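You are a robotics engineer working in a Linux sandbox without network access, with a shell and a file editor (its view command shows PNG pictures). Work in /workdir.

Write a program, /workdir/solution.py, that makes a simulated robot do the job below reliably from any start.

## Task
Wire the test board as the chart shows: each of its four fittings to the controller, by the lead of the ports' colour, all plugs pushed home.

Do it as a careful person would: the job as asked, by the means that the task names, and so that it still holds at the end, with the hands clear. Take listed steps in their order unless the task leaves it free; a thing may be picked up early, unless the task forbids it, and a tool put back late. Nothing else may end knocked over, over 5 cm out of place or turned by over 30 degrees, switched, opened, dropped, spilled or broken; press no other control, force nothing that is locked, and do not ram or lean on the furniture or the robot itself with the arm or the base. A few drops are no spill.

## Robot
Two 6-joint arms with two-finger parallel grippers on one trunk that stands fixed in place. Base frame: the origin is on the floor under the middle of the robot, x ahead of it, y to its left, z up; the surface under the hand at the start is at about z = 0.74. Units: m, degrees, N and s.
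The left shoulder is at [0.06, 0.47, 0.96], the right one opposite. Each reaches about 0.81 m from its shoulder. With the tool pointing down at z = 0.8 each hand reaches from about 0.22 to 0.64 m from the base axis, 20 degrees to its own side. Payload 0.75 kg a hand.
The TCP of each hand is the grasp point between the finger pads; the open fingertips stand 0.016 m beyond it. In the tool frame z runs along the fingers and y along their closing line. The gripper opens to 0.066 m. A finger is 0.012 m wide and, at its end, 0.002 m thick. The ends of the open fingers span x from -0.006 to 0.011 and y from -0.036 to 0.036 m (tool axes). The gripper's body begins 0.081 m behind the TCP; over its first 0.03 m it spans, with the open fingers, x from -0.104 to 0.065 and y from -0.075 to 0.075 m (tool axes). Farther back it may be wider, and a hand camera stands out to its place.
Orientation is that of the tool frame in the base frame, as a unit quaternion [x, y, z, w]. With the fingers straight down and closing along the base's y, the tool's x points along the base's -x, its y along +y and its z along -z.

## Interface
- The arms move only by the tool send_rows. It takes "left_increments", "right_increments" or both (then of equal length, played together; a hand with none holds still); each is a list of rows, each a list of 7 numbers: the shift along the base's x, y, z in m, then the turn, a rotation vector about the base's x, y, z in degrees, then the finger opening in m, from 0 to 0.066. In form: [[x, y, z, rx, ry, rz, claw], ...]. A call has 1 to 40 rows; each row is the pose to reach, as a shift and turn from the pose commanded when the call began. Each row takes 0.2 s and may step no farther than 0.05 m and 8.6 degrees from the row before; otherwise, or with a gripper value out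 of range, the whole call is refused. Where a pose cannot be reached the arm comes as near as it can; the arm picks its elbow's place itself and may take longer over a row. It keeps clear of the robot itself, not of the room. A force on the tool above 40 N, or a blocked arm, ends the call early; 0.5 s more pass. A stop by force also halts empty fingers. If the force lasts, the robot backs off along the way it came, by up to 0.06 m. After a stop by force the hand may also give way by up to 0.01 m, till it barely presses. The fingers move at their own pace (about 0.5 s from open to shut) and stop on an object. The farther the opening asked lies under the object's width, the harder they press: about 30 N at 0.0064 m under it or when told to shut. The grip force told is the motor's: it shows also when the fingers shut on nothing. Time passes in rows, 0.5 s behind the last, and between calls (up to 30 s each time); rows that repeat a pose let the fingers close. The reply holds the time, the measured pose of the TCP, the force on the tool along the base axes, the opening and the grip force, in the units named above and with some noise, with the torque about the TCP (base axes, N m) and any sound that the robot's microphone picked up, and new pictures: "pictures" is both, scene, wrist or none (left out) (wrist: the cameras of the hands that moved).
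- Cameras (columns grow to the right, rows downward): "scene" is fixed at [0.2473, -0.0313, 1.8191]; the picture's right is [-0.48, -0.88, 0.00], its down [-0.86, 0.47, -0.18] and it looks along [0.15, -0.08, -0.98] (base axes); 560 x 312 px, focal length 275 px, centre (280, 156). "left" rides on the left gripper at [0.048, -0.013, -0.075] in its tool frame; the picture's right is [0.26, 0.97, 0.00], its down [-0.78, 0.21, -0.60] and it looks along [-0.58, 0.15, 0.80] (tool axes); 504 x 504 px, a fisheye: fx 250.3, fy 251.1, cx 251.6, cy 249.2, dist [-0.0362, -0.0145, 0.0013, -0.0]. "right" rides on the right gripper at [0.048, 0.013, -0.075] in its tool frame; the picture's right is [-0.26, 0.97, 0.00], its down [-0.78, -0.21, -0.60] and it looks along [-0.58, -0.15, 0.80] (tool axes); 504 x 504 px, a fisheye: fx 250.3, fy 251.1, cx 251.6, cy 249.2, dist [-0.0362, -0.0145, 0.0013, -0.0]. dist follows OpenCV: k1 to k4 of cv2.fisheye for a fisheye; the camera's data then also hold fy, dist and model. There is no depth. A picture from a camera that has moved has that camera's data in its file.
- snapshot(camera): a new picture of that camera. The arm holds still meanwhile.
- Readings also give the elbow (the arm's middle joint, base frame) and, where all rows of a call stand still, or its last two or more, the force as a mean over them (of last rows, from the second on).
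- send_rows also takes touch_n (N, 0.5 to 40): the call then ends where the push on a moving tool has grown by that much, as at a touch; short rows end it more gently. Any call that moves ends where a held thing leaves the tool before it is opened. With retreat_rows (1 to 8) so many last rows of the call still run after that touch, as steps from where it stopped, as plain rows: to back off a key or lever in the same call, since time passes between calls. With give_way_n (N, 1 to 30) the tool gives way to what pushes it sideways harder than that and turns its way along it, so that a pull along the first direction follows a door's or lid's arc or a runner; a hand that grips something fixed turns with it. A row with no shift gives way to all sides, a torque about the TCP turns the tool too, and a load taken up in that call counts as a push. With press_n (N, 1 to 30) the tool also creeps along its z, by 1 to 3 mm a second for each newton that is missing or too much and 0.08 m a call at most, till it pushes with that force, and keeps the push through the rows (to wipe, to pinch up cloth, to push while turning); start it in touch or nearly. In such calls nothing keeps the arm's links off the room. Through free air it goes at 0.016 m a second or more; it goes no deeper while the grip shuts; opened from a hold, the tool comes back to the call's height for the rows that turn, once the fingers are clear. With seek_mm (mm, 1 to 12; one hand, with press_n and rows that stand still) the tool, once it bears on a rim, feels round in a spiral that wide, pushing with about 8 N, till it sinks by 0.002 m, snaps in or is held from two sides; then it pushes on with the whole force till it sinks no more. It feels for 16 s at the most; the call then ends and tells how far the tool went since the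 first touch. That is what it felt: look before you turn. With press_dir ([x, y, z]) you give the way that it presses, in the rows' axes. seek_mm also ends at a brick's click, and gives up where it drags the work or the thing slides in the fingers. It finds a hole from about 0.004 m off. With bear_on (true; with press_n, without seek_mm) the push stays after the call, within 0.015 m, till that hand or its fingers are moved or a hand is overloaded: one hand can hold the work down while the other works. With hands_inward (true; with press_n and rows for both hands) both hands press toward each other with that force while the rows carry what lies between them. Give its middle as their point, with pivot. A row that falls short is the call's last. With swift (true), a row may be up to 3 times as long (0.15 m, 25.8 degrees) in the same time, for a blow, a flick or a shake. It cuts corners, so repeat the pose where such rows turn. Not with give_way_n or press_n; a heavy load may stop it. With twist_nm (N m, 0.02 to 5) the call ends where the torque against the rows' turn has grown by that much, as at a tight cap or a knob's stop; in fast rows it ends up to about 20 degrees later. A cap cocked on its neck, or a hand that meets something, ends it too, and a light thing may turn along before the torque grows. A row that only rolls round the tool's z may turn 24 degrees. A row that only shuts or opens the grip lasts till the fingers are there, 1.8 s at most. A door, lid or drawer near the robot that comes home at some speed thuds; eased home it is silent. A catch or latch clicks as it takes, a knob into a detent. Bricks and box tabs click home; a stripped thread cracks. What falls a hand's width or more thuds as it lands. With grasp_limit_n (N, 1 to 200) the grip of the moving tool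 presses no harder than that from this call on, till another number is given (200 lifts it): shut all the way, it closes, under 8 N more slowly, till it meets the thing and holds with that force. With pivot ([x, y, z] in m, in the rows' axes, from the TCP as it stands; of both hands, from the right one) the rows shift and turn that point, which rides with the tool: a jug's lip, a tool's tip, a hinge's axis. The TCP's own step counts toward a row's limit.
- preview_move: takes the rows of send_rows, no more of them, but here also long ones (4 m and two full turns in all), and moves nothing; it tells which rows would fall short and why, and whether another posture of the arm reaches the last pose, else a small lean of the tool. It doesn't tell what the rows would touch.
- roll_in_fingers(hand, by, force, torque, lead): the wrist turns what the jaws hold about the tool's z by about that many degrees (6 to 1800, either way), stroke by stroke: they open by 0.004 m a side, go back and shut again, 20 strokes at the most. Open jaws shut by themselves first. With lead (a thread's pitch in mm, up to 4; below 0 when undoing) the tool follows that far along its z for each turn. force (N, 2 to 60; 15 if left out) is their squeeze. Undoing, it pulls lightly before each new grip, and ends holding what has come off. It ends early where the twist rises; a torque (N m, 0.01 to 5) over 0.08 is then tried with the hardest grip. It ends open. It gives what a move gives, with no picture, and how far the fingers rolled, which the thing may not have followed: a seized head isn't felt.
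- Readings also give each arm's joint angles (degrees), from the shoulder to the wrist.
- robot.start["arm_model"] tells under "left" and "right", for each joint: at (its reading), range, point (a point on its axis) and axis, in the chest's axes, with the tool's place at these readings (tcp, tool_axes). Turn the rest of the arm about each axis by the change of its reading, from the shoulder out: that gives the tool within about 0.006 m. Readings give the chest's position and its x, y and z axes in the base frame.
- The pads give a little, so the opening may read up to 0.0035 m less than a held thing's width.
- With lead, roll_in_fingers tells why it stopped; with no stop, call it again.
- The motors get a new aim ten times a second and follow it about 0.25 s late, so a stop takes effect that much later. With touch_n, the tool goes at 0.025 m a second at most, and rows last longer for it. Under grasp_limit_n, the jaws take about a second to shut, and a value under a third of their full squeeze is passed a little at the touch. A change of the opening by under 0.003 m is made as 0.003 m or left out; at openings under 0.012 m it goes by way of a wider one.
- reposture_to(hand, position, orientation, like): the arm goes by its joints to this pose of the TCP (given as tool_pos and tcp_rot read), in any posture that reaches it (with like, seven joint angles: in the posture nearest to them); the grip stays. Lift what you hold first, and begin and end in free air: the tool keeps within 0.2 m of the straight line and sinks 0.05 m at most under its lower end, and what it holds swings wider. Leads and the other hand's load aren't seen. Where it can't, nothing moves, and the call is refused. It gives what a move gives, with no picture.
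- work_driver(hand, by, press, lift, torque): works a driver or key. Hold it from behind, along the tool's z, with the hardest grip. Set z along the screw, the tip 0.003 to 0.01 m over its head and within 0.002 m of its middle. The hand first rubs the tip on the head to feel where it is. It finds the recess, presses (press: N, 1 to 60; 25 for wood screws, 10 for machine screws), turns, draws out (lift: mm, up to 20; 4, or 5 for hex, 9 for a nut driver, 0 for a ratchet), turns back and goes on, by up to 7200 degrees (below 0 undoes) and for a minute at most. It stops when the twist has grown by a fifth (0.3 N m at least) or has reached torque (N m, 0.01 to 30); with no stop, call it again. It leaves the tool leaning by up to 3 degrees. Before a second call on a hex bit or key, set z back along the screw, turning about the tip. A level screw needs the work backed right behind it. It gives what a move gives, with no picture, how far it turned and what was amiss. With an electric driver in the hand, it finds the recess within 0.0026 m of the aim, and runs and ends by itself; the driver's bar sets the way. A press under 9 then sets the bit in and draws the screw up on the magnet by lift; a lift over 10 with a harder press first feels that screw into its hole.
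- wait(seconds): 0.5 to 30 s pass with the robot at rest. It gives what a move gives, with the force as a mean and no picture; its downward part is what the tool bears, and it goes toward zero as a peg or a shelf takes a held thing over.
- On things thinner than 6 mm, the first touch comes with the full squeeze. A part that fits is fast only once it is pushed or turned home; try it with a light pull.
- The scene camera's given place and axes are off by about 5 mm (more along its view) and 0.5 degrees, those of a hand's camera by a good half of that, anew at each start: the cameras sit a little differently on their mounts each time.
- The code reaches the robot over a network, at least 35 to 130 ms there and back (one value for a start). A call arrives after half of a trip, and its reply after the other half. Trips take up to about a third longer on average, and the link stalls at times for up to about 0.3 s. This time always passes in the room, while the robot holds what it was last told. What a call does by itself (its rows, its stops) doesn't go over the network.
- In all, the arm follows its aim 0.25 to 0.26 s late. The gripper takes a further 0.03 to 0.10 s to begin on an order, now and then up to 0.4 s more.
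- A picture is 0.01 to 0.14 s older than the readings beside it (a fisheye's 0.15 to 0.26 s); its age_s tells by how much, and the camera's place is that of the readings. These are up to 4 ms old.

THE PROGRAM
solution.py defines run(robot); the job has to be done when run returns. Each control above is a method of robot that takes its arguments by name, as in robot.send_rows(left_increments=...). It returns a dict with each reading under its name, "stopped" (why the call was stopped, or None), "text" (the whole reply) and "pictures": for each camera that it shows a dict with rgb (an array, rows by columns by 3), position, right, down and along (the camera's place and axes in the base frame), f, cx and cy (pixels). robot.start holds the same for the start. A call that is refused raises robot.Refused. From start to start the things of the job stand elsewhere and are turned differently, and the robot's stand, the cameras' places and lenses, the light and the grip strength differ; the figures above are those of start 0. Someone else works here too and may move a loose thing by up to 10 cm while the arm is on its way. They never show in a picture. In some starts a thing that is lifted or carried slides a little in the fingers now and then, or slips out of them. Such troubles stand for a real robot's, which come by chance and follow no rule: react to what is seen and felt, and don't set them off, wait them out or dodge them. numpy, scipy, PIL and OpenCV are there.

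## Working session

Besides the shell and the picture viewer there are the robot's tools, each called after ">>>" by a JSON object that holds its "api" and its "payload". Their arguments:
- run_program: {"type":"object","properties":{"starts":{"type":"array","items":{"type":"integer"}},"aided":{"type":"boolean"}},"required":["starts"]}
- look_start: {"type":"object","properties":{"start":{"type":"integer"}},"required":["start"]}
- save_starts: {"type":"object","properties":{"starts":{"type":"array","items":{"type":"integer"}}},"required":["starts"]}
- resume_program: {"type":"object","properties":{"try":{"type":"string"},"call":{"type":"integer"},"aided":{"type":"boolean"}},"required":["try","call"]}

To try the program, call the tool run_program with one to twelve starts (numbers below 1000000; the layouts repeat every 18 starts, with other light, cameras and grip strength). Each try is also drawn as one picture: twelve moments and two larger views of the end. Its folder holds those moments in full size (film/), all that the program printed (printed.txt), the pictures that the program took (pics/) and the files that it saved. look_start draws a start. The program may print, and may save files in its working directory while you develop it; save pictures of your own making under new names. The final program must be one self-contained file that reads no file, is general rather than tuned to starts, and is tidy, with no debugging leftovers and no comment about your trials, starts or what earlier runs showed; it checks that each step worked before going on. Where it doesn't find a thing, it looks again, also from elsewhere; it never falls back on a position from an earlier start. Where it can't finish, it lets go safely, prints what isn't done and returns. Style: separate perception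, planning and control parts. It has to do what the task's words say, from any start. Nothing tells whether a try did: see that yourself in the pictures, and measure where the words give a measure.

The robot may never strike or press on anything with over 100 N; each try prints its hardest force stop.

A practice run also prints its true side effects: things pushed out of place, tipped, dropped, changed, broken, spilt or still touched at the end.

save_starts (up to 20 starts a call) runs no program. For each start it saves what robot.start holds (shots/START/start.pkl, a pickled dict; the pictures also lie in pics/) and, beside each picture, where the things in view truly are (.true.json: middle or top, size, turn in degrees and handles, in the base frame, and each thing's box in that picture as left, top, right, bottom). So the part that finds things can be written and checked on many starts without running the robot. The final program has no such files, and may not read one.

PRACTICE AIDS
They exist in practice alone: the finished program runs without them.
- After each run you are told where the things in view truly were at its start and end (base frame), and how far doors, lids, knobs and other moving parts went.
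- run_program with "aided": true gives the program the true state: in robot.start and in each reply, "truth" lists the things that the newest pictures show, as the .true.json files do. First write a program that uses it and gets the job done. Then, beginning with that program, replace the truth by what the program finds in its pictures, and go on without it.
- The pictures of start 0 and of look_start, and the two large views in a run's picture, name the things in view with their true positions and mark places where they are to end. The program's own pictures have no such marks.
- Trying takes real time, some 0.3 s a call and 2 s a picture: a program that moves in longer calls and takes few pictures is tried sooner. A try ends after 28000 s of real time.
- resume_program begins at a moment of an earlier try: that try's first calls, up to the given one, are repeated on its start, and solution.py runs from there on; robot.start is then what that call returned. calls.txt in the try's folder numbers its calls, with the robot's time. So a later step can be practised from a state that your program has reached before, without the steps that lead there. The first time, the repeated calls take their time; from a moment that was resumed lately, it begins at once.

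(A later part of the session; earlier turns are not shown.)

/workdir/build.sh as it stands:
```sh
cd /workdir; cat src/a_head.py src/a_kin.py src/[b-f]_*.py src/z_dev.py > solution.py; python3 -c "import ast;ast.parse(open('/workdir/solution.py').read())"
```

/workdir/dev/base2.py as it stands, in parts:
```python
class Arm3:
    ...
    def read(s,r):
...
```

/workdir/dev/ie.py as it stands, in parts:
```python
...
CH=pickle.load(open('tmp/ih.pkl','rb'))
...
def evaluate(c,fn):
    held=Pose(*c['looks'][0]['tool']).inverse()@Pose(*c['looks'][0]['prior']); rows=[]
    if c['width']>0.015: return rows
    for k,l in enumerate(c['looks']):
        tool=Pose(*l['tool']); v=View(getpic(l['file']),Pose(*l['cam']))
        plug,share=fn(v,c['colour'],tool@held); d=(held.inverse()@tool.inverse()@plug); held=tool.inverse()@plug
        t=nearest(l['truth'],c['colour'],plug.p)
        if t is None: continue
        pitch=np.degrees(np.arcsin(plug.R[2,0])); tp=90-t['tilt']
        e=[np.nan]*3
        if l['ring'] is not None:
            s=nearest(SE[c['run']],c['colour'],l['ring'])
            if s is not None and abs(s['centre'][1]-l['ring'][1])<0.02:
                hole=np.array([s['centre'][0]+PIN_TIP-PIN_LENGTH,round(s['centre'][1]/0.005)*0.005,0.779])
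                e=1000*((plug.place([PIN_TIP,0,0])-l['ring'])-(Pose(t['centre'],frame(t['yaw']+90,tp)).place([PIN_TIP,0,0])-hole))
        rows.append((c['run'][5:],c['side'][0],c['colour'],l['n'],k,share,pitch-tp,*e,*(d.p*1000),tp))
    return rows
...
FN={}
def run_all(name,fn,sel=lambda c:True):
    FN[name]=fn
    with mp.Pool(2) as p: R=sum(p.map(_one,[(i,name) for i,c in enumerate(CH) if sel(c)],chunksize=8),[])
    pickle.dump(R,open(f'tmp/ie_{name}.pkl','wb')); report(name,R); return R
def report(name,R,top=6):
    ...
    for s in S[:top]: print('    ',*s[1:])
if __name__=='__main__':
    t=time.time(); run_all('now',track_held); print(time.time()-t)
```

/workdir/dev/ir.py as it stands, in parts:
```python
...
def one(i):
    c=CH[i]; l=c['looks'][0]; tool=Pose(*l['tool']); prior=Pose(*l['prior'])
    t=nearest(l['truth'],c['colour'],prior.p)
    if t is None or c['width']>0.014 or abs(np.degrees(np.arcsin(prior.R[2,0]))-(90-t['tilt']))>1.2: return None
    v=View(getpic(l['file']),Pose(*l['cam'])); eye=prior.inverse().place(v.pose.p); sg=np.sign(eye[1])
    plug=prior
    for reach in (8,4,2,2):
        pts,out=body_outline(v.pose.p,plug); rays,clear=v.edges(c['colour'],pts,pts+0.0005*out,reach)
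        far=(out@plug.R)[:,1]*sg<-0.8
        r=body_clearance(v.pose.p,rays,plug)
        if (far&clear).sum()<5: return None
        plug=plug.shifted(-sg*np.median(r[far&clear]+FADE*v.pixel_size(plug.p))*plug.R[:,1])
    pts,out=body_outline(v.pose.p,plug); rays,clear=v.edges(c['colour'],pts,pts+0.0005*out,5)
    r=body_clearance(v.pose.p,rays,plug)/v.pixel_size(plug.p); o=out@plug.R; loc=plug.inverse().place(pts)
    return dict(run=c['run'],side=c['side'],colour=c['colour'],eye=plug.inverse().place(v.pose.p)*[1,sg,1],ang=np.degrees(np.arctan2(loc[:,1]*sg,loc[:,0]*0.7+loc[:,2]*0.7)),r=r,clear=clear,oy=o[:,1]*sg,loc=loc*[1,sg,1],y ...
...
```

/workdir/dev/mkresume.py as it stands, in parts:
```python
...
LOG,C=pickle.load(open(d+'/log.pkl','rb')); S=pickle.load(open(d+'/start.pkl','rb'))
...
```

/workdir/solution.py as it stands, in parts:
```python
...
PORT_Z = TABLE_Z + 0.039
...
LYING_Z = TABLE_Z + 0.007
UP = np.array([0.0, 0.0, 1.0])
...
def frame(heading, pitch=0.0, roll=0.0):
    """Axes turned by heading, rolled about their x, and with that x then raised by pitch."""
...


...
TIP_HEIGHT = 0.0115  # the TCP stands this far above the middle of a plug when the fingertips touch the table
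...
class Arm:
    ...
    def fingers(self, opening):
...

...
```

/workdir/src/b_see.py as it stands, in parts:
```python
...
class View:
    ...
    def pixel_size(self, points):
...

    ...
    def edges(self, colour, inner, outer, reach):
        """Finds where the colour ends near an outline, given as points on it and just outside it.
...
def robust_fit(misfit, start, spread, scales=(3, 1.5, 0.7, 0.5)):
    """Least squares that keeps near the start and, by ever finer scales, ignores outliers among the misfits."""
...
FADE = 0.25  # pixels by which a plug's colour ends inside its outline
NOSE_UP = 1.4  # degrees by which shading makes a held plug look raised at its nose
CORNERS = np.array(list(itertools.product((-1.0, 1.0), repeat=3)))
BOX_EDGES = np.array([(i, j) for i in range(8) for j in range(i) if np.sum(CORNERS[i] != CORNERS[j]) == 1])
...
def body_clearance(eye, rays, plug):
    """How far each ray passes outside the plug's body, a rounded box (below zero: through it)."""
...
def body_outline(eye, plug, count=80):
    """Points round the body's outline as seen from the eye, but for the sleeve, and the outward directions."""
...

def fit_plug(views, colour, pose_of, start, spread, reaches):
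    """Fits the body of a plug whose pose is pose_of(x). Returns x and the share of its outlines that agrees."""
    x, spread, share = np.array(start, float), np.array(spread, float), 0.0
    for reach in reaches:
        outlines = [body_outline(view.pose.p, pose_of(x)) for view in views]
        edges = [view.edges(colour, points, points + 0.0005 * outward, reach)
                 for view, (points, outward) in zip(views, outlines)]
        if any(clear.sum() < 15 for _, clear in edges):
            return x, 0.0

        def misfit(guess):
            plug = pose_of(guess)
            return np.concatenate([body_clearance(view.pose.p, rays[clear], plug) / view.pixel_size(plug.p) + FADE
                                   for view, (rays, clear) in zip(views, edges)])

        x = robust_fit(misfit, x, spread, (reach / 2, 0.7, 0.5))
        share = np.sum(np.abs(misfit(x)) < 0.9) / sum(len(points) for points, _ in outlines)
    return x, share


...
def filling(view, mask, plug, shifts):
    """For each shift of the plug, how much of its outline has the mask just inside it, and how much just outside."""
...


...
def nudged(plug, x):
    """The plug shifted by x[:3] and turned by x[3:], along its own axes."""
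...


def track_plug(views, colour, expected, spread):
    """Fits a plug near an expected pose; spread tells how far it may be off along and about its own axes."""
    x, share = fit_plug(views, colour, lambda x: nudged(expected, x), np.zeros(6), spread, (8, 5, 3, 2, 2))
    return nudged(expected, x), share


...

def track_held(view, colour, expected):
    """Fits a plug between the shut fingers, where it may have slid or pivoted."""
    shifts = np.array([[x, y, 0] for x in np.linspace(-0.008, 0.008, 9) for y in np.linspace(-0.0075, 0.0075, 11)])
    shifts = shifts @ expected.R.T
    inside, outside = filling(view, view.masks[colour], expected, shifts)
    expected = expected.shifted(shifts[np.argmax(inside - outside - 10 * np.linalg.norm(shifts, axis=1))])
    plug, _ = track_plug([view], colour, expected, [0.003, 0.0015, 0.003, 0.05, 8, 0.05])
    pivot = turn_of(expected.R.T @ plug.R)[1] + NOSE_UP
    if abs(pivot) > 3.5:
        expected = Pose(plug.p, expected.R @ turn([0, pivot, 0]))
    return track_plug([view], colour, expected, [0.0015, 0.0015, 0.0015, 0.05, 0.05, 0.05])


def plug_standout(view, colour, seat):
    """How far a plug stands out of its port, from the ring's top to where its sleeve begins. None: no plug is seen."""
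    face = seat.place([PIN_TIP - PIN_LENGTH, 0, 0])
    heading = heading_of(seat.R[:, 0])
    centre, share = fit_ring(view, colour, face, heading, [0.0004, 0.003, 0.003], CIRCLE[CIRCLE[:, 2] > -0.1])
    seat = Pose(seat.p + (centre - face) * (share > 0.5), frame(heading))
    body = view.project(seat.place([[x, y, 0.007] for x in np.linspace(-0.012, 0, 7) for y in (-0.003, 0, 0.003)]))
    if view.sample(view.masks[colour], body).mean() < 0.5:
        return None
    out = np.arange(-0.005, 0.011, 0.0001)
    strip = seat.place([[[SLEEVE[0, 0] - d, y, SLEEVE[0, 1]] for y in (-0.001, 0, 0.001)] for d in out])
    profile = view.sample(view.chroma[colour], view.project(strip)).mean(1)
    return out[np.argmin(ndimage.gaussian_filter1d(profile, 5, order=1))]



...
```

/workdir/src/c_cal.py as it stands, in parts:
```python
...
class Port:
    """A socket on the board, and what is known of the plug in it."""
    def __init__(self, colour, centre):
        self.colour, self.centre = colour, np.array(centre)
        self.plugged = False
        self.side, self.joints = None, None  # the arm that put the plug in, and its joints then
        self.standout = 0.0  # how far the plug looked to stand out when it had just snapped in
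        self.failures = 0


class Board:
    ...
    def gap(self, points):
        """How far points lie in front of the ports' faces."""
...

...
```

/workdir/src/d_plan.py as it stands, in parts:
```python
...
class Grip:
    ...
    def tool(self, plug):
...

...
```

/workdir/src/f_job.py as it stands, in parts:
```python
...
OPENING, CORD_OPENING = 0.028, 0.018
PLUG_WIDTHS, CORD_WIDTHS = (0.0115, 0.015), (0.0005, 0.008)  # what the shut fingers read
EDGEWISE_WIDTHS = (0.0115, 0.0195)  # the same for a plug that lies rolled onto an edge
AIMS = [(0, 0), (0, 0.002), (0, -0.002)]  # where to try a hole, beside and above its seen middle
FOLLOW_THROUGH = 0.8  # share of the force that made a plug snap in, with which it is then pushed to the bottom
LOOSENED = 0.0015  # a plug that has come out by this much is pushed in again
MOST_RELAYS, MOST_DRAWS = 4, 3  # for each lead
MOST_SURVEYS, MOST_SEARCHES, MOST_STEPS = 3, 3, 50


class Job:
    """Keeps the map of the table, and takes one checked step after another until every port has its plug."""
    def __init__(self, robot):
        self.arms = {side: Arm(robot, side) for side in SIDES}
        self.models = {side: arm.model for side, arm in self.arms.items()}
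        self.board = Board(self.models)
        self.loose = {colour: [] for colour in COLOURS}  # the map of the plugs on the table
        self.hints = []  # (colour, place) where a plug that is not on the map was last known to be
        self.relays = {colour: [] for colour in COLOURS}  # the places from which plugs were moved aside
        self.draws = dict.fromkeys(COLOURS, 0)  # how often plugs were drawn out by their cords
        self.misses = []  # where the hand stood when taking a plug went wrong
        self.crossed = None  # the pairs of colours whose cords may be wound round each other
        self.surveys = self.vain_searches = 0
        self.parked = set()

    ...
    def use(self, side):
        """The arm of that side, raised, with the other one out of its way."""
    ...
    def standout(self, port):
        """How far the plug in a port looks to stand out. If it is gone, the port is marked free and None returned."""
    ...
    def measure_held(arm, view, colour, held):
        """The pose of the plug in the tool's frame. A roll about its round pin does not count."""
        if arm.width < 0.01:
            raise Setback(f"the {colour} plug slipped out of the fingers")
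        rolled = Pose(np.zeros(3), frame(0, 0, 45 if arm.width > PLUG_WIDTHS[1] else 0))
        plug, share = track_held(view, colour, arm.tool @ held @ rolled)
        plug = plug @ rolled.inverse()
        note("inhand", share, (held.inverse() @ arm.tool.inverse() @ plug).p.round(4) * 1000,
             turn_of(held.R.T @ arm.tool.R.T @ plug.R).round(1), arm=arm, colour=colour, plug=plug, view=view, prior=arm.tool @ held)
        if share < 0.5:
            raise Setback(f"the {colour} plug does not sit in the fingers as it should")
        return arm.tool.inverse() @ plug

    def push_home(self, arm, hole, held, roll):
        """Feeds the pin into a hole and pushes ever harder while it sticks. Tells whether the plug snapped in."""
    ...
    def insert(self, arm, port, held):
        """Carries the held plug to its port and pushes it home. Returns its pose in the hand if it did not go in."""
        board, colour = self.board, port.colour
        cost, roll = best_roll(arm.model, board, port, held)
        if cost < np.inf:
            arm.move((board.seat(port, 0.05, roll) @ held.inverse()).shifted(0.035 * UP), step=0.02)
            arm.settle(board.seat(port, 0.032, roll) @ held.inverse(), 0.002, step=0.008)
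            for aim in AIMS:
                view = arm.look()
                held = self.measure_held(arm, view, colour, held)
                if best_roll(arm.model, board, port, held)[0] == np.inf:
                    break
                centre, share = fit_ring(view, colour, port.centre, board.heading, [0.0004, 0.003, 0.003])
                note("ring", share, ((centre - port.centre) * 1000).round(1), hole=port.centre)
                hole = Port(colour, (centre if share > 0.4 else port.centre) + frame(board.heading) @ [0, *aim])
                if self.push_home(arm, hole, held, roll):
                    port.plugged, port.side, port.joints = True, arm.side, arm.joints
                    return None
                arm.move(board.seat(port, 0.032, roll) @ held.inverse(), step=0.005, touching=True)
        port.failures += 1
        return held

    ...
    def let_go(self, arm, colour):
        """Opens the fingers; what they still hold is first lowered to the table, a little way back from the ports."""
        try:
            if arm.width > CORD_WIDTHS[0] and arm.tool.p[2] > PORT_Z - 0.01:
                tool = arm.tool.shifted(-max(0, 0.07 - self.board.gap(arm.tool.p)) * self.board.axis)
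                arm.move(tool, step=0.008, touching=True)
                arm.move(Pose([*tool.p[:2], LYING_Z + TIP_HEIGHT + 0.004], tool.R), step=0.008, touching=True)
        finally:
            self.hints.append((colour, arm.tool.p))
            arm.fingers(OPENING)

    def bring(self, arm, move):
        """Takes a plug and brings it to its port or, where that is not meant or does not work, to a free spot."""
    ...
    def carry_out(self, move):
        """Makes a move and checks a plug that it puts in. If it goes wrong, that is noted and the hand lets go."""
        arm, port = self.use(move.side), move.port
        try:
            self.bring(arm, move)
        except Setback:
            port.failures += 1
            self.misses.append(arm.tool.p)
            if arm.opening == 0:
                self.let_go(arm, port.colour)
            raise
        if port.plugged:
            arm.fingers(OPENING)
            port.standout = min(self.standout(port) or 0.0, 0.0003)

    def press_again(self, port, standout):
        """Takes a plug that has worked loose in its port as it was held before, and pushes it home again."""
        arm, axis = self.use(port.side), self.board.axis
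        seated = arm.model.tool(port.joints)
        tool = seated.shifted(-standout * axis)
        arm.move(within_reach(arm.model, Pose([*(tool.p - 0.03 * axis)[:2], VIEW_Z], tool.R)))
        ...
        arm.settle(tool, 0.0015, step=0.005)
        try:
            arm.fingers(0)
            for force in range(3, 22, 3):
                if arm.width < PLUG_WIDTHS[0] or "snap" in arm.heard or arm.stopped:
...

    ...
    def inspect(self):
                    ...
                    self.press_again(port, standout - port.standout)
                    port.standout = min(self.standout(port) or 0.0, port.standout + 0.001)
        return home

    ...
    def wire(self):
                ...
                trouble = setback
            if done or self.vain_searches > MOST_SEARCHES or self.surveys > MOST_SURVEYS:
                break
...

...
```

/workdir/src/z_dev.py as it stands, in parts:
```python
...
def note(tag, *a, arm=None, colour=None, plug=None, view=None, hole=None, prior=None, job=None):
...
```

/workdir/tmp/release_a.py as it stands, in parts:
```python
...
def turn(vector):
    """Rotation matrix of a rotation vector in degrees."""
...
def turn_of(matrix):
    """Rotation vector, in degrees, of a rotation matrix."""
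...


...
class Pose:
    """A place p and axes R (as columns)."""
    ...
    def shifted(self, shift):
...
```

```bash
cd /workdir && cat > dev/iv.py <<'EOF'
from ie import *
import ie, lib
def fit2(view,colour,pose_of,start,spread,reaches,keep):
    x, spread, share = np.array(start, float), np.array(spread, float), 0.0
    for reach in reaches:
        plug=pose_of(x); points,outward=body_outline(view.pose.p,plug); k=keep(plug,points,outward); points,outward=points[k],outward[k]
        rays,clear=view.edges(colour, points, points + 0.0005 * outward, reach)
        if clear.sum()<15: return x,0.0
        def misfit(g):
            plug=pose_of(g); return body_clearance(view.pose.p, rays[clear], plug) / view.pixel_size(plug.p) + FADE
        x = robust_fit(misfit, x, spread, (reach / 2, 0.7, 0.5))
        share = np.sum(np.abs(misfit(x)) < 0.9) / len(points)
    return x,share
def make(xcut=-0.003,oy=0.5,nose=1.4,thr=3.5,s1=(0.003,0.0015,0.003,0.05,8,0.05),s2=(0.0015,0.0015,0.0015,0.05,0.05,0.05)):
    def fn(view,colour,expected):
        near=expected.R[:,1]*np.sign((view.pose.p-expected.p)@expected.R[:,1])
        keep=lambda plug,P,O:(O@near<oy)|((P-plug.p)@plug.R[:,0]<xcut)
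        def track(e,spread):
            x,share=fit2(view,colour,lambda x:nudged(e,x),np.zeros(6),spread,(8,5,3,2,2),keep); return nudged(e,x),share
        shifts = np.array([[x, y, 0] for x in np.linspace(-0.008, 0.008, 9) for y in np.linspace(-0.0075, 0.0075, 11)])
        shifts = shifts @ expected.R.T
        inside, outside = filling(view, view.masks[colour], expected, shifts)
        expected = expected.shifted(shifts[np.argmax(inside - outside - 10 * np.linalg.norm(shifts, axis=1))])
        plug,_=track(expected,s1)
        pivot = turn_of(expected.R.T @ plug.R)[1] + nose
        if abs(pivot) > thr: expected = Pose(plug.p, expected.R @ turn([0, pivot, 0]))
        return track(expected,s2)
    return fn
for i,c in enumerate(CH): c['i']=i
sel=lambda c:(c['i']%3==0 or c['run'].endswith('046_start332')) and not c['run'].startswith(('runs/041','runs/042'))
if __name__=='__main__':
    run_all('old',track_held,sel,3)
    run_all('a',make(),sel,3)
    run_all('free',make(nose=0,thr=0),sel,3)
EOF
time python3 dev/iv.py
```

```text
Traceback (most recent call last):
  File "/workdir/dev/iv.py", line 32, in <module>
    run_all('old',track_held,sel,3)
    ~~~~~~~^^^^^^^^^^^^^^^^^^^^^^^^
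TypeError: run_all() takes from 2 to 3 positional arguments but 4 were given

real	0m11.623s
user	0m5.999s
sys	0m4.317s
```

```bash
cd /workdir && sed -i 's/def run_all(name,fn,sel=lambda c:True):/def run_all(name,fn,sel=lambda c:True,top=6):/; s/report(name,R); return R/report(name,R,top); return R/' dev/ie.py && time python3 dev/iv.py
```

```text
old 576 low share 1 share [0.63 0.72 0.86]
  pitch mean 0.73 [ 1.3  6.1 13.7 44.5]  tip mean [1.1  0.27 0.48] x [ 1.   4.  48.4 50.8] y [ 0.5  1.8  3.9 24.9] z [ 1.4  5.2  8.4 18.6]
     ('027_start64', 'l') [ 0.9 16.8 23.4 -0.9  7.6] 2
     ('043_start443', 'l') [ 0.8  9.6 -0.2 -0.2  5.2] 1
     ('025_start47', 'l') [ 0.9  8.1 -0.9  0.   5. ] 2
a 576 low share 1 share [0.7  0.85 1.  ]
  pitch mean -0.53 [ 1.3 11.5 15.8 43.2]  tip mean [-0.22  0.06  0.97] x [ 1.3  2.9 47.4 48.5] y [ 0.5  1.1  3.8 24.8] z [ 1.8  4.3  7.5 18.7]
     ('027_start64', 'l') [ 1.  14.5 22.6 -1.3  7.6] 2
     ('046_start332', 'l') [  1.  -12.4  -0.5  -0.2  -4.7] 28
     ('037_start100', 'r') [  1.  -10.7   0.2  -0.   -2.6] 1
free 576 low share 1 share [0.73 0.86 1.  ]
  pitch mean 0.44 [ 2.5 11.4 16.2 44.6]  tip mean [0.13 0.03 1.06] x [ 0.9  2.6 48.  48.5] y [ 0.4  1.2  3.8 25. ] z [ 1.9  4.4  7.7 19.1]
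     ('027_start64', 'l') [ 1.  16.1 22.7 -1.3  8. ] 2
     ('046_start332', 'l') [  1.  -12.7  -0.6  -0.2  -4.6] 28
     ('043_start443', 'l') [ 0.9 10.  -0.3 -0.3  5.4] 1
real	3m29.469s
user	6m16.226s
sys	0m17.591s
```

```bash
cd /workdir && sed -i "s/tp=90-t\['tilt'\]/tp=t['tilt']-90/" dev/ie.py && sed -i "s/-(90-t\['tilt'\]))/-(t['tilt']-90))/" dev/ir.py && time python3 dev/iv.py
```

```text
old 576 low share 1 share [0.63 0.72 0.86]
  pitch mean 0.16 [1.2 5.  7.5 8.1]  tip mean [1.1  0.27 0.24] x [ 1.   4.  48.4 50.8] y [ 0.5  1.8  3.9 24.9] z [0.5 1.2 2.  2.5]
     ('046_start332', 'l') [ 0.7  6.1  4.5  1.8 -0.9] 28
     ('020_start14', 'l') [ 0.8 -3.9 -1.6  0.4  0. ] 1
     ('037_start105', 'r') [ 0.9  3.8 -0.3 -0.1  1.2] 3
a 576 low share 1 share [0.7  0.85 1.  ]
  pitch mean -1.10 [1.1 2.8 5.3 6.8]  tip mean [-0.22  0.06  0.73] x [ 1.3  2.9 47.4 48.5] y [ 0.5  1.1  3.8 24.8] z [0.7 1.3 1.9 2.1]
     ('043_start445', 'l') [ 1.  -6.8 -1.9  0.7  0. ] 1
     ('020_start13', 'r') [ 1.  -5.6 -1.3 -0.1 -0.5] 1
     ('020_start11', 'l') [ 1.  -4.2 -2.  -0.6  0.4] 2
free 576 low share 1 share [0.73 0.86 1.  ]
  pitch mean -0.13 [0.7 1.6 2.7 4.6]  tip mean [0.13 0.03 0.82] x [ 0.9  2.6 48.  48.5] y [ 0.4  1.2  3.8 25. ] z [0.8 1.4 2.  2.1]
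     ('043_start445', 'l') [ 1.  -4.6 -1.6  0.7  0.4] 1
     ('020_start13', 'r') [ 1.  -2.5 -1.  -0.3  0.1] 1
     ('037_start105', 'r') [ 1.   2.5 -0.9  0.2  1.2] 3
real	3m6.222s
user	5m16.552s
sys	0m21.362s
```

```bash
cd /workdir && python3 - <<'EOF'
s=open('src/b_see.py').read()
s=s.replace("NOSE_UP = 1.4  # degrees by which shading makes a held plug look raised at its nose\n","")
old=s[s.index("def fit_plug("):s.index("        edges = [view.edges(colour, points, points + 0.0005")]
new='''def gripped_outline(closing, eye, plug):
    """The outline of a plug between fingers that close along a line, but for the side that the nearer one hides."""
    points, outward = body_outline(eye, plug)
    nearer = closing * np.sign((eye - plug.p) @ closing)
    seen = (outward @ nearer < 0.5) | ((points - plug.p) @ plug.R[:, 0] < -0.003)
    return points[seen], outward[seen]


def fit_plug(views, colour, pose_of, start, spread, reaches, outline=body_outline):
    """Fits the body of a plug whose pose is pose_of(x). Returns x and the share of its outlines that agrees."""
    x, spread, share = np.array(start, float), np.array(spread, float), 0.0
    for reach in reaches:
        outlines = [outline(view.pose.p, pose_of(x)) for view in views]
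'''
s=s.replace(old,new)
s=s.replace('''def track_plug(views, colour, expected, spread):''','''def track_plug(views, colour, expected, spread, outline=body_outline):''')
s=s.replace('''    x, share = fit_plug(views, colour, lambda x: nudged(expected, x), np.zeros(6), spread, (8, 5, 3, 2, 2))
''','''    x, share = fit_plug(views, colour, lambda x: nudged(expected, x), np.zeros(6), spread, (8, 5, 3, 2, 2), outline)
''')
old=s[s.index("def track_held("):s.index("def plug_standout")]
new='''def track_held(view, colour, expected, closing):
    """Fits a plug between fingers that are shut along a line, where it may have slid or pivoted."""
    shifts = np.array([[x, y, 0] for x in np.linspace(-0.008, 0.008, 9) for y in np.linspace(-0.0075, 0.0075, 11)])
    shifts = shifts @ expected.R.T
    inside, outside = filling(view, view.masks[colour], expected, shifts)
    rough = expected.shifted(shifts[np.argmax(inside - outside - 10 * np.linalg.norm(shifts, axis=1))])
    outline = functools.partial(gripped_outline, closing)
    return track_plug([view], colour, rough, [0.003, 0.0015, 0.003, 0.05, 8, 0.05], outline)


'''
s=s.replace(old,new)
open('src/b_see.py','w').write(s)
s=open('src/f_job.py').read()
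s=s.replace("track_held(view, colour, arm.tool @ held @ rolled)","track_held(view, colour, arm.tool @ held @ rolled, arm.tool.R[:, 1])")
open('src/f_job.py','w').write(s)
EOF
cat > dev/iw.py <<'EOF'
from ie import *
R=run_all('new',lambda v,c,e:track_held(v,c,e,e.R[:,1]),lambda c:not c['run'].startswith(('runs/041','runs/042')))
EOF
time python3 dev/iw.py; cat > dev/ix.py <<'EOF'
import pickle,numpy as np,sys
N=pickle.load(open('tmp/ie_%s.pkl'%sys.argv[1],'rb')); O={r[:4]:r for r in pickle.load(open('tmp/ie_now.pkl','rb'))}
f=lambda r:' '.join('%5.1f'%x for x in r[6:])
for r in N:
    o=O[r[:4]]
    if r[5]<0.6 or o[5]<0.5 or abs(r[6])>4 or abs(r[7])>3.5 or abs(r[8])>1.8 or abs(r[9]-0.8)>1.8: print(*r[:5],'%.2f'%r[5],f(r),'| old share %.2f'%o[5],'pitch %.1f'%(o[6]+2*o[-1]))
EOF
python3 dev/ix.py new
```

```text
new 1615 low share 6 share [0.69 0.86 1.  ]
  pitch mean -0.11 [0.7 1.8 3.3 6.5]  tip mean [0.3  0.1  0.78] x [ 0.9  2.5 48.1 49.1] y [ 0.5  1.1  4.7 25. ] z [0.8 1.4 2.  2.7]
     ('025_start48', 'l') [ 1.  -3.1 -1.5 -0.3  0.8] 4
     ('037_start105', 'r') [ 1.   2.4 -0.3  0.2  1.2] 5
     ('025_start47', 'l') [ 1.  -1.8 -1.2  0.3  1. ] 4
     ('043_start446', 'l') [ 1.  -1.6 -1.4  0.4  0.9] 4
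     ('037_start100', 'l') [ 1.  -1.3 -1.4  0.1  0.4] 6
     ('027_start64', 'r') [ 1.  -1.3 -0.9 -0.1  1.1] 4
020_start10 r green 325 1 1.00  -0.0  -1.3   4.6   1.2   0.1  -0.1  -0.2   1.0 | old share 0.83 pitch -1.0
020_start10 l red 370 1 1.00   2.3  22.4  18.5   1.5  -0.0   0.1  -0.1   4.0 | old share 0.96 pitch 2.2
020_start12 l yellow 126 1 1.00  -0.6  -4.5  -0.9   2.1  -0.8  -0.2   0.7  -1.0 | old share 0.89 pitch 1.0
020_start12 l yellow 139 2 1.00  -0.6  -4.2  -1.3   2.2   0.1   0.0  -0.1  -1.0 | old share 0.88 pitch 0.9
020_start12 l red 303 1 0.98  -0.5  -3.7  -0.8   1.5   0.4   0.0  -0.3   4.0 | old share 0.86 pitch -3.8
020_start13 r blue 295 0 0.98  -4.2   nan   nan   nan  -1.2  -1.6   2.1   1.0 | old share 0.82 pitch -2.0
020_start17 l green 39 1 0.81   0.5  -4.0   0.8   1.6  -0.0  -0.1   0.5   1.0 | old share 0.68 pitch -1.2
021_start17 l green 40 1 0.80   2.3  -4.1   0.4   2.7   0.6   0.1   0.1   4.0 | old share 0.75 pitch 3.2
023_start15 l red 326 1 1.00   0.2  -2.8  -2.0   1.1   0.2   0.1  -0.2   1.0 | old share 0.83 pitch -0.7
023_start16 l yellow 211 1 0.96   0.2  46.6   3.4   1.0  -0.4  -0.1   0.4  -1.0 | old share 0.85 pitch 0.8
023_start16 l yellow 330 1 0.96   1.0   8.9  20.0   0.8  -0.1  -0.0  -0.1  -1.0 | old share 0.79 pitch 0.9
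023_start8 r green 377 1 1.00  -0.7  -2.1  -0.7  -1.4  -0.5  -0.0   0.5   2.0 | old share 0.91 pitch -1.5
024_start33 r green 146 0 0.00  -3.2   nan   nan   nan  -0.0  -6.0  -0.0  -2.0 | old share 0.29 pitch 5.2
024_start33 l green 378 1 1.00   1.2  47.8  -4.0   1.4  -0.4  -0.0   0.4  -1.0 | old share 0.98 pitch 0.9
024_start33 r green 419 1 1.00   2.3  49.1   0.8   0.8   0.3  -0.3  -0.2   0.0 | old share 0.86 pitch 0.1
025_start39 l yellow 147 0 0.65   9.1   nan   nan   nan   0.1   0.7   2.4   1.0 | old share 0.70 pitch 12.1
025_start45 r green 325 1 1.00   0.6  -1.3  -1.9   0.6   0.2  -0.1  -0.3   2.0 | old share 0.82 pitch -1.8
025_start48 l yellow 135 1 1.00  -4.4  -1.0  -0.3   0.0  -0.8  -0.3   1.0   2.0 | old share 0.86 pitch -5.4
025_start48 l yellow 154 2 1.00  -4.0  -2.4   0.1   0.5   0.1  -0.0  -0.2   1.0 | old share 0.85 pitch -1.4
027_start62 l red 405 0 0.00  -1.5   nan   nan   nan  -0.0  -1.5   0.0   0.0 | old share 0.33 pitch 9.2
027_start62 l red 449 0 0.54   2.0   nan   nan   nan   1.6   0.7  -1.6  -2.0 | old share 0.66 pitch 0.7
027_start62 l red 453 1 0.35   0.8   nan   nan   nan  -0.8  -0.2   0.7  -1.0 | old share 0.42 pitch 1.0
027_start64 r red 388 1 1.00  -1.7  47.5  -0.2   1.6  -0.5   0.1   0.3   3.0 | old share 0.88 pitch -2.9
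027_start64 l red 478 1 1.00   1.9  46.6  -1.8   2.0  -1.4  -0.2  -9.5  17.0 | old share 0.81 pitch 1.5
027_start65 l red 101 0 0.72   7.5   nan   nan   nan   0.3   0.7   1.3   1.0 | old share 0.80 pitch 3.6
027_start69 l red 177 1 1.00   0.2  48.5  -1.2   0.9  -0.4  -0.2   0.6   1.0 | old share 0.83 pitch -1.4
027_start70 l yellow 527 0 0.82   5.9   nan   nan   nan  -0.0  -0.0   2.6  -1.0 | old share 0.68 pitch 5.0
029_start64 r green 83 1 0.67  -0.2  -3.5   0.1   0.9  -4.6   0.8   1.0   2.0 | old share 0.71 pitch -1.8
037_start100 r green 363 0 0.44   0.5   nan   nan   nan   1.6  -0.7  -1.8  -1.0 | old share 0.48 pitch 20.6
037_start100 r green 383 0 0.42   3.3   nan   nan   nan   1.4  -0.8  -0.6  -7.0 | old share 0.44 pitch 19.4
037_start100 r green 539 1 0.80  -2.5  -2.3   6.2   0.1  -1.5   1.2   2.4  -1.0 | old share 0.77 pitch 1.3
037_start100 r green 555 2 0.90  -1.1   0.6   4.2  -1.6  -2.6  -0.6  -4.3 -19.0 | old share 0.76 pitch -2.8
037_start100 r green 571 3 0.82  -1.0  -1.1   5.0   0.2  -1.5   0.4   0.6  -2.0 | old share 0.72 pitch -1.6
037_start100 l red 705 0 0.69  -4.5   nan   nan   nan -11.4  -0.3   5.2 -10.0 | old share 0.54 pitch -4.5
037_start100 r green 796 1 1.00   1.6   1.0   4.9   0.2   0.8  -0.2  -0.7  -1.0 | old share 0.74 pitch 1.0
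037_start105 r blue 67 0 0.76   4.6   nan   nan   nan   0.2  -0.2   0.7   1.0 | old share 0.71 pitch 4.3
037_start219 l red 260 0 0.89  -5.0   nan   nan   nan  -1.7   1.7   2.1   2.0 | old share 0.77 pitch -2.6
037_start219 l yellow 381 1 1.00   6.5  -0.2   0.8   1.4  -0.1  -0.1   0.0  -2.0 | old share 0.97 pitch 2.1
037_start219 l red 459 0 0.00  -4.5   nan   nan   nan   0.0   0.0   0.0  -4.0 | old share 0.44 pitch 5.6
037_start219 l red 497 0 0.52  14.4   nan   nan   nan  -1.6   1.9  -9.3 -41.0 | old share 0.39 pitch 21.4
037_start219 l red 540 1 1.00  -0.3  -2.9   4.1   1.4  -1.2  -0.2   1.1   0.0 | old share 0.88 pitch 0.2
037_start226 r red 296 1 0.70  -0.9  47.5   0.7   0.2   0.2  -0.0  -0.3   1.0 | old share 0.64 pitch -0.8
037_start226 l red 369 1 1.00  -0.2  48.5  -0.2   0.4  -2.2  -0.7   1.4  -3.0 | old share 0.81 pitch 2.8
037_start226 l red 408 1 1.00  -1.7  47.9   0.2   0.2  -0.7  -0.1   0.5   0.0 | old share 0.82 pitch 0.1
038_start404 l red 173 1 1.00   0.4  21.6  25.0   1.4  -0.1  -0.0   0.1   2.0 | old share 0.91 pitch -1.8
038_start404 r blue 340 0 1.00 -21.2   nan   nan   nan   0.3   0.7   0.6  27.0 | old share 0.95 pitch -20.6
038_start404 r green 439 0 1.00  -4.8   nan   nan   nan   0.5   0.9   0.2   0.0 | old share 0.97 pitch -3.1
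038_start411 l red 320 1 1.00   0.5  46.2   9.2   1.0   0.2   0.1  -0.1   0.0 | old share 0.86 pitch 0.2
038_start411 l red 358 1 0.91  -0.2  48.5  -3.3   0.3  -0.7  -0.1   0.7   0.0 | old share 0.92 pitch -0.2
039_start422 r green 335 1 1.00  -0.3  48.3   0.9   0.7  -0.6   0.2   0.5  -2.0 | old share 0.91 pitch 2.0
039_start422 r green 393 1 1.00   3.3  49.0   0.6   2.0   0.3  -0.4  -0.4   0.0 | old share 0.91 pitch -0.3
043_start440 r red 372 1 0.86  -1.0  47.2   0.4   1.2  -0.4  -0.0  -0.0   2.0 | old share 0.79 pitch -1.9
043_start440 l red 520 1 1.00  -0.5  48.5  -0.9   0.6  -0.2  -0.0   0.2   0.0 | old share 0.91 pitch -0.3
043_start444 l yellow 95 1 0.98   0.8  -0.4   2.1   0.0  -0.1  -0.1   0.1   1.0 | old share 0.83 pitch -1.0
043_start445 l yellow 56 0 0.89  -5.3   nan   nan   nan  -0.9   1.3   1.4   1.0 | old share 0.76 pitch -3.1
043_start445 l yellow 60 1 0.98  -4.6  -1.6   0.8   0.4  -0.4  -0.0   0.4   3.0 | old share 0.87 pitch -3.3
043_start460 r blue 250 0 0.76   6.0   nan   nan   nan   1.3   0.1   0.2  -1.0 | old share 0.76 pitch 8.4
046_start326 l red 96 1 0.87  -0.7  -4.9   1.0   1.0  -0.7  -0.2   0.3   2.0 | old share 0.74 pitch -2.2
046_start326 l yellow 206 1 1.00   0.8  -2.0   2.2  -0.3  -0.0   0.1   0.1  -1.0 | old share 0.88 pitch 1.0
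real	2m9.262s
user	3m19.078s
sys	0m27.836s
```

```bash
cd /workdir && python3 - <<'EOF'
import glob,pickle,numpy as np
V=[]
for d in sorted(glob.glob('runs/03[7-9]*')+glob.glob('runs/04*')):
    try: LOG,C=pickle.load(open(d+'/log.pkl','rb'))
    except Exception: continue
    for e in LOG:
        if e['tag']=='check' and e['a'][1] is not None:
            V.append(e['a'][1]*1000)
            if V[-1]>0.9: print(d,e['n'],e['a'])
print(len(V),np.percentile(V,[0,1,10,50,90,99,100]))
EOF
grep -h -E "AGAIN" runs/*/notes.txt | tail; cat dev/inject.py | head -30; cat dev/mkresume.py | head -30; grep -E "PLAN|push|SETBACK|LAY|AGAIN|HEARD|END|DRAW|SEARCH" runs/046_start327/notes.txt | cut -c1-130
```

```text
runs/037_start100 600 ('red', np.float64(0.009900000000000037), np.float64(-0.003099999999999995), False)
runs/037_start100 618 ('red', np.float64(0.005900000000000028), np.float64(-0.003099999999999995), False)
runs/037_start100 691 ('yellow', np.float64(0.001100000000000016), 0.0003, False)
runs/037_start100 768 ('red', np.float64(0.0017000000000000175), 0.0003, False)
runs/037_start100 848 ('red', np.float64(0.005400000000000027), 0.0003, False)
runs/037_start100 870 ('yellow', np.float64(0.0016000000000000172), np.float64(-0.00039999999999998804), False)
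runs/037_start226 344 ('blue', np.float64(0.0013000000000000164), np.float64(1.3010426069826053e-17), False)
runs/037_start226 488 ('blue', np.float64(0.0018000000000000177), np.float64(1.3010426069826053e-17), False)
runs/038_start404 229 ('yellow', np.float64(0.0010000000000000156), 0.0, False)
runs/038_start404 486 ('blue', np.float64(0.0009000000000000154), 0.0, False)
runs/038_start406 380 ('red', np.float64(0.0016000000000000172), 0.0, False)
runs/038_start406 433 ('red', np.float64(0.001500000000000017), 0.0003, False)
runs/038_start411 298 ('green', np.float64(0.0010000000000000156), 0.0, False)
runs/039_start398 117 ('red', np.float64(0.0009000000000000154), 0.0, False)
runs/039_start430 88 ('green', np.float64(0.0010000000000000156), 0.0, False)
runs/039_start430 125 ('red', np.float64(0.0022000000000000188), 0.0, False)
runs/039_start430 229 ('yellow', np.float64(0.0014000000000000167), 0.0, False)
runs/043_start445 80 ('yellow', np.float64(0.001500000000000017), 0.0, False)
runs/043_start445 224 ('red', np.float64(0.0009000000000000154), 0.0, False)
runs/043_start445 386 ('yellow', np.float64(0.0010000000000000156), 0.0003, False)
runs/043_start445 388 ('red', np.float64(0.0010000000000000156), 0.0003, False)
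runs/043_start449 188 ('red', np.float64(0.0014000000000000167), 0.0, False)
runs/043_start449 373 ('red', np.float64(0.001100000000000016), 0.0003, False)
runs/046_start326 115 ('red', np.float64(0.0009000000000000154), 0.0, False)
546 [-3.2   -2.755 -1.7   -0.7    0.5    1.655  9.9  ]
508 AGAIN yellow 0.003 21  
401 AGAIN yellow 0.0023 21  
618 AGAIN yellow 0.0038 21  
612 AGAIN red 0.013 21  
634 AGAIN blue 0.0025 21  
837 AGAIN blue 0.002 21  
862 AGAIN red 0.0051 21  
883 AGAIN yellow 0.002 21  
576 AGAIN yellow 0.0019 21  
500 AGAIN blue 0.0018 21  

# practice only: lets some carried plugs fall, to exercise the recovery
_insert = Job.insert
_rng = np.random.default_rng()
def _ins(self, arm, port, held):
    _ST['k'] = _ST.get('k', 0) + 1
    if _ST['k'] in (2, 5, 8): _ST['drop'] = int(_rng.integers(1, 3))
    return _insert(self, arm, port, held)
Job.insert = _ins
_get = _Spy.__getattr__
def _ga(s, name):
    f = _get(s, name)
    def call(**kw):
        if name == 'send_rows' and _ST.get('drop'):
            _ST['drop'] -= 1
            if not _ST['drop']:
                key = next(iter(kw)); rows = kw[key]; i = int(_rng.integers(0, len(rows)))
                kw[key] = (rows[:i + 1] + [rows[i][:6] + [0.024]] * 4 + rows[i:] + rows[-1:] * 2)[:40]
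                note('DROP', i, len(rows))
        return f(**kw)
    return call
_Spy.__getattr__ = _ga
import sys,pickle,base64,zlib,numpy as np,subprocess
d='/workdir/runs/'+sys.argv[1]; n=int(sys.argv[2])
LOG,C=pickle.load(open(d+'/log.pkl','rb')); S=pickle.load(open(d+'/start.pkl','rb'))
e=[m for m in LOG if m['tag']=='map' and m['n']<=n][-1]; print('map at',e['n'])
S={k:v for k,v in S.items() if k not in('truth',)}; S['pictures']={k:{a:b for a,b in v.items() if a!='rgb'} for k,v in S['pictures'].items()}
last=next(c[2] for c in C[n-1::-1] if 'left_joint angles' in c[2])
blob=base64.b64encode(zlib.compress(pickle.dumps((S,{k:e[k] for k in('loose','ports','heading','errors')},last)))).decode()
subprocess.run('sh /workdir/build.sh',shell=True)
open('/workdir/solution.py','a').write('''
import base64,zlib
_S,_E,_L=_pk.loads(zlib.decompress(base64.b64decode("%s")))
def _run(spy):
    spy.start=_S; job=Job(spy); b=job.board; b.heading=_E['heading']; b.refine=lambda:None; job.surveys=1
    for s in SIDES: job.models[s].error=_E['errors'][s]; job.arms[s]._read({**_L,'heard':None}); job.arms[s].opening=OPENING
    for c,p,pl,fl in _E['ports']:
        b.ports.append(Port(c,p)); q=b.ports[-1]; q.plugged=pl; q.side='left' if p[1]>0 else 'right'; q.standout=0.0003
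    job.loose={c:[Pose(*x) for x in v] for c,v in _E['loose'].items()}
    job.wire()
'''%blob)
24 PLAN green [0.447 0.003 0.747] 20 to [0.508 0.08  0.779] right 30 0 0 1.8 0 True 
35 LAY [ 0.422 -0.019  0.747] -0.8509 
47 PLAN blue [ 0.419 -0.21   0.747] -13 to [ 0.503 -0.088  0.78 ] right 20 0 0 3.0 0 True 
58 LAY [ 0.414 -0.249  0.747] -1.2298 
66 PLAN green [ 0.425 -0.022  0.747] 2 to [0.506 0.077 0.78 ] left 30 0 0 3.1 0 True 
79 LAY [0.366 0.08  0.747] -1.2391 
91 PLAN blue [ 0.431 -0.153  0.747] 1 to [0.504 0.028 0.78 ] right 30 0 0 2.2 0 False 
122 push [ 8.6 -0.2  0.1] snap 15 None true [0.479, 0.035, 0.778] yaw 0.0 tilt 92 est-true [ 8.6 -6.8  2.5]
129 PLAN red [0.455 0.161 0.747] -16 to [0.511 0.403 0.779] left 25 0 0 1.8 0 False 
157 push [ 6.8 -0.5  0.1] snap 12 None true [0.478, 0.41, 0.779] yaw -1.0 tilt 91 est-true [14.1 -7.1  2.2]
166 PLAN green [ 0.463 -0.052  0.747] -5 to [ 0.498 -0.198  0.78 ] right 30 0 0 0.9 0 True 
179 LAY [ 0.417 -0.034  0.747] -1.1716 
187 PLAN blue [ 0.404 -0.215  0.747] -61 to [ 0.501 -0.088  0.78 ] right 25 0 0 0.0 0 False 
215 push [ 9.2 -0.2 -0.1] snap 15 None true [0.479, -0.08, 0.778] yaw 0.0 tilt 92 est-true [ 5.7 -7.7  2. ]
222 PLAN green [0.375 0.09  0.747] 39 to [0.504 0.077 0.78 ] left 25 0 0 0.0 0 False 
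251 push [ 8.1 -1.6  0.8] snap 15 None true [0.479, 0.085, 0.779] yaw 0.0 tilt 90 est-true [ 8.6 -8.8  0.9]
258 PLAN red [0.411 0.165 0.747] -59 to [0.505 0.127 0.78 ] left 20 0 0 2.9 0 True 
271 LAY [0.422 0.228 0.747] -1.1326 
279 PLAN yellow [0.443 0.292 0.747] -12 to [0.506 0.177 0.78 ] left 20 7 0 2.0 0 False 
309 push [ 7.6 -1.4  0.2] snap 15 None true [0.479, 0.185, 0.778] yaw 0.0 tilt 93 est-true [ 9.9 -8.4  1.4]
316 PLAN yellow [0.482 0.363 0.747] 22 to [0.509 0.292 0.78 ] left 25 0 0 0.5 0 False 
341 push [ 6.9 -0.6  0.5] snap 12 None true [0.478, 0.3, 0.779] yaw 0.0 tilt 91 est-true [12.5 -8.1  2. ]
348 PLAN green [ 0.425 -0.04   0.747] -29 to [ 0.499 -0.198  0.78 ] right 25 0 0 0.9 0 False 
380 push [7.5 0.1 0.4] snap 21 None true [0.479, -0.19, 0.778] yaw 0.0 tilt 94 est-true [ 2.7 -7.9  2.2]
387 PLAN red [0.475 0.171 0.747] -11 to [0.505 0.126 0.78 ] left 25 0 0 0.1 0 False 
391 DRAW red 9.8 6.3 0.0989 10 
398 HEARD pop 
398 LAY [0.442 0.228 0.747] -1.1554 
419 PLAN yellow [0.465 0.234 0.747] 4 to [0.506 0.177 0.78 ] left 25 0 0 0.1 0 False 
448 push [ 7.8 -1.2  0.4] snap 15 None true [0.479, 0.185, 0.779] yaw -1.0 tilt 91 est-true [10.2 -8.1  1.2]
455 PLAN red [0.383 0.201 0.747] -55 to [0.505 0.127 0.78 ] left 15 0 0 1.0 0 False 
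463 SETBACK the red plug is no longer where it was 
467 PLAN red [0.39  0.206 0.747] -54 to [0.505 0.127 0.78 ] left 15 0 0 1.0 0 False 
470 DRAW red 4.0 0.5 0.04 10 
476 LAY [0.422 0.228 0.747] -1.149 
484 PLAN red [0.417 0.225 0.747] -36 to [0.505 0.127 0.78 ] left 15 7 0 2.9 0 False 
513 push [ 8.7 -1.4  0.5] snap 15 None true [0.479, 0.135, 0.779] yaw -1.0 tilt 91 est-true [ 9.6 -8.8  1.2]
538 END 8  
```

```bash
cd /workdir && cp -r src tmp/src_044_plus_fit && python3 - <<'EOF'
s=open('src/f_job.py').read()
def rep(a,b):
    global s
    assert s.count(a)==1,(s.count(a),a)
    s=s.replace(a,b)
rep('''AIMS = [(0, 0), (0, 0.002), (0, -0.002)]  # where to try a hole, beside and above its seen middle
''','''AIMS = (0.0005, 0.0025, -0.0015)  # how far above its seen middle a hole is tried
''')
rep('''MOST_SURVEYS, MOST_SEARCHES, MOST_STEPS = 3, 3, 50
''','''MOST_SURVEYS, MOST_SEARCHES, MOST_PRESSES, MOST_STEPS = 3, 3, 10, 50
''')
rep('''        self.surveys = self.vain_searches = 0
''','''        self.surveys = self.vain_searches = self.presses = 0
''')
rep('''                hole = Port(colour, (centre if share > 0.4 else port.centre) + frame(board.heading) @ [0, *aim])
                if self.push_home(arm, hole, held, roll):
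                    port.plugged, port.side, port.joints = True, arm.side, arm.joints
                    return None
''','''                hole = Port(colour, (centre if share > 0.4 else port.centre) + aim * UP)
                port.plugged = self.push_home(arm, hole, held, roll)
                port.side, port.joints = arm.side, arm.joints
                if port.plugged:
                    return None
''')
rep('''        try:
            if arm.width > CORD_WIDTHS[0] and arm.tool.p[2] > PORT_Z - 0.01:
                tool = arm.tool.shifted(-max(0, 0.07 - self.board.gap(arm.tool.p)) * self.board.axis)
                arm.move(tool, step=0.008, touching=True)
                arm.move(Pose([*tool.p[:2], LYING_Z + TIP_HEIGHT + 0.004], tool.R), step=0.008, touching=True)
        finally:
            self.hints.append((colour, arm.tool.p))
            arm.fingers(OPENING)
''','''        if arm.width > CORD_WIDTHS[0] and arm.tool.p[2] > PORT_Z - 0.01:
            tool = arm.tool.shifted(-max(0, 0.07 - self.board.gap(arm.tool.p)) * self.board.axis)
            with contextlib.suppress(Setback):
                arm.move(tool, step=0.008, touching=True)
                arm.move(Pose([*tool.p[:2], LYING_Z + TIP_HEIGHT + 0.004], tool.R), step=0.008, touching=True)
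        self.hints.append((colour, arm.tool.p))
        arm.fingers(OPENING)
''')
rep('''        """Makes a move and checks a plug that it puts in. If it goes wrong, that is noted and the hand lets go."""
        arm, port = self.use(move.side), move.port
        try:
''','''        """Makes a move and checks a plug that it puts in.

        If the move goes wrong, that is noted and the hand lets go; a plug that has stuck in its port is pushed home.
        """
        arm, port = self.use(move.side), move.port
        port.joints = None
        try:
''')
rep('''                self.let_go(arm, port.colour)
            raise
''','''                self.let_go(arm, port.colour)
            if port.joints is not None:
                port.plugged, port.standout = True, 0.0
                if self.standout(port) is not None:
                    self.press_again(port, 0.0)
            raise
''')
rep('''        """Takes a plug that has worked loose in its port as it was held before, and pushes it home again."""
''','''        """Takes a plug that is loose in its port, so far behind where it was last pushed, and pushes it home."""
        self.presses += 1
''')
rep('''            for force in range(3, 22, 3):''','''            for force in range(3, 25, 3):''')
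rep('''        finally:
            arm.fingers(OPENING)

    # ---''','''        finally:
            arm.fingers(OPENING)
        port.standout = min(self.standout(port) or 0.0, port.standout + 0.001, 0.001)

    # ---''')
rep('''                    port.standout = min(self.standout(port) or 0.0, port.standout + 0.001)
''','')
rep('''            if done or self.vain_searches > MOST_SEARCHES or self.surveys > MOST_SURVEYS:''',
'''            if done or self.vain_searches > MOST_SEARCHES or self.surveys > MOST_SURVEYS or self.presses > MOST_PRESSES:''')
open('src/f_job.py','w').write(s)
s=open('src/c_cal.py').read()
rep("# the arm that put the plug in, and its joints then","# the arm that last pushed the plug, and its joints then")
open('src/c_cal.py','w').write(s)
EOF
cat > dev/inject2.py <<'EOF'

# practice only: leaves some plugs half way in, to exercise the recovery
_push = Job.push_home
def _ph(self, arm, hole, held, roll):
    _ST['k'] = _ST.get('k', 0) + 1
    if _ST['k'] not in (1, 3, 4, 6, 8): return _push(self, arm, hole, held, roll)
    lean = arm.lean; cap = {1: 3, 3: 0, 4: 6, 6: 3, 8: 6}[_ST['k']]; n = [0]
    def weak(goal, point, axis, force):
        if force <= cap: lean(goal, point, axis, force)
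    arm.lean = weak
    try: r = _push(self, arm, hole, held, roll)
    finally: del arm.lean
    if not r:
        note('LEFT IN', arm=arm, colour=hole.colour, plug=arm.tool @ held)
        move = arm.move
        def slip(goal, **kw):
            del arm.move
            arm.fingers(0.022); move(goal, **kw); arm.fingers(0)
        arm.move = slip
    return r
Job.push_home = _ph
EOF
sh build.sh && cat dev/inject2.py >> solution.py
```

```text
(no output)
```

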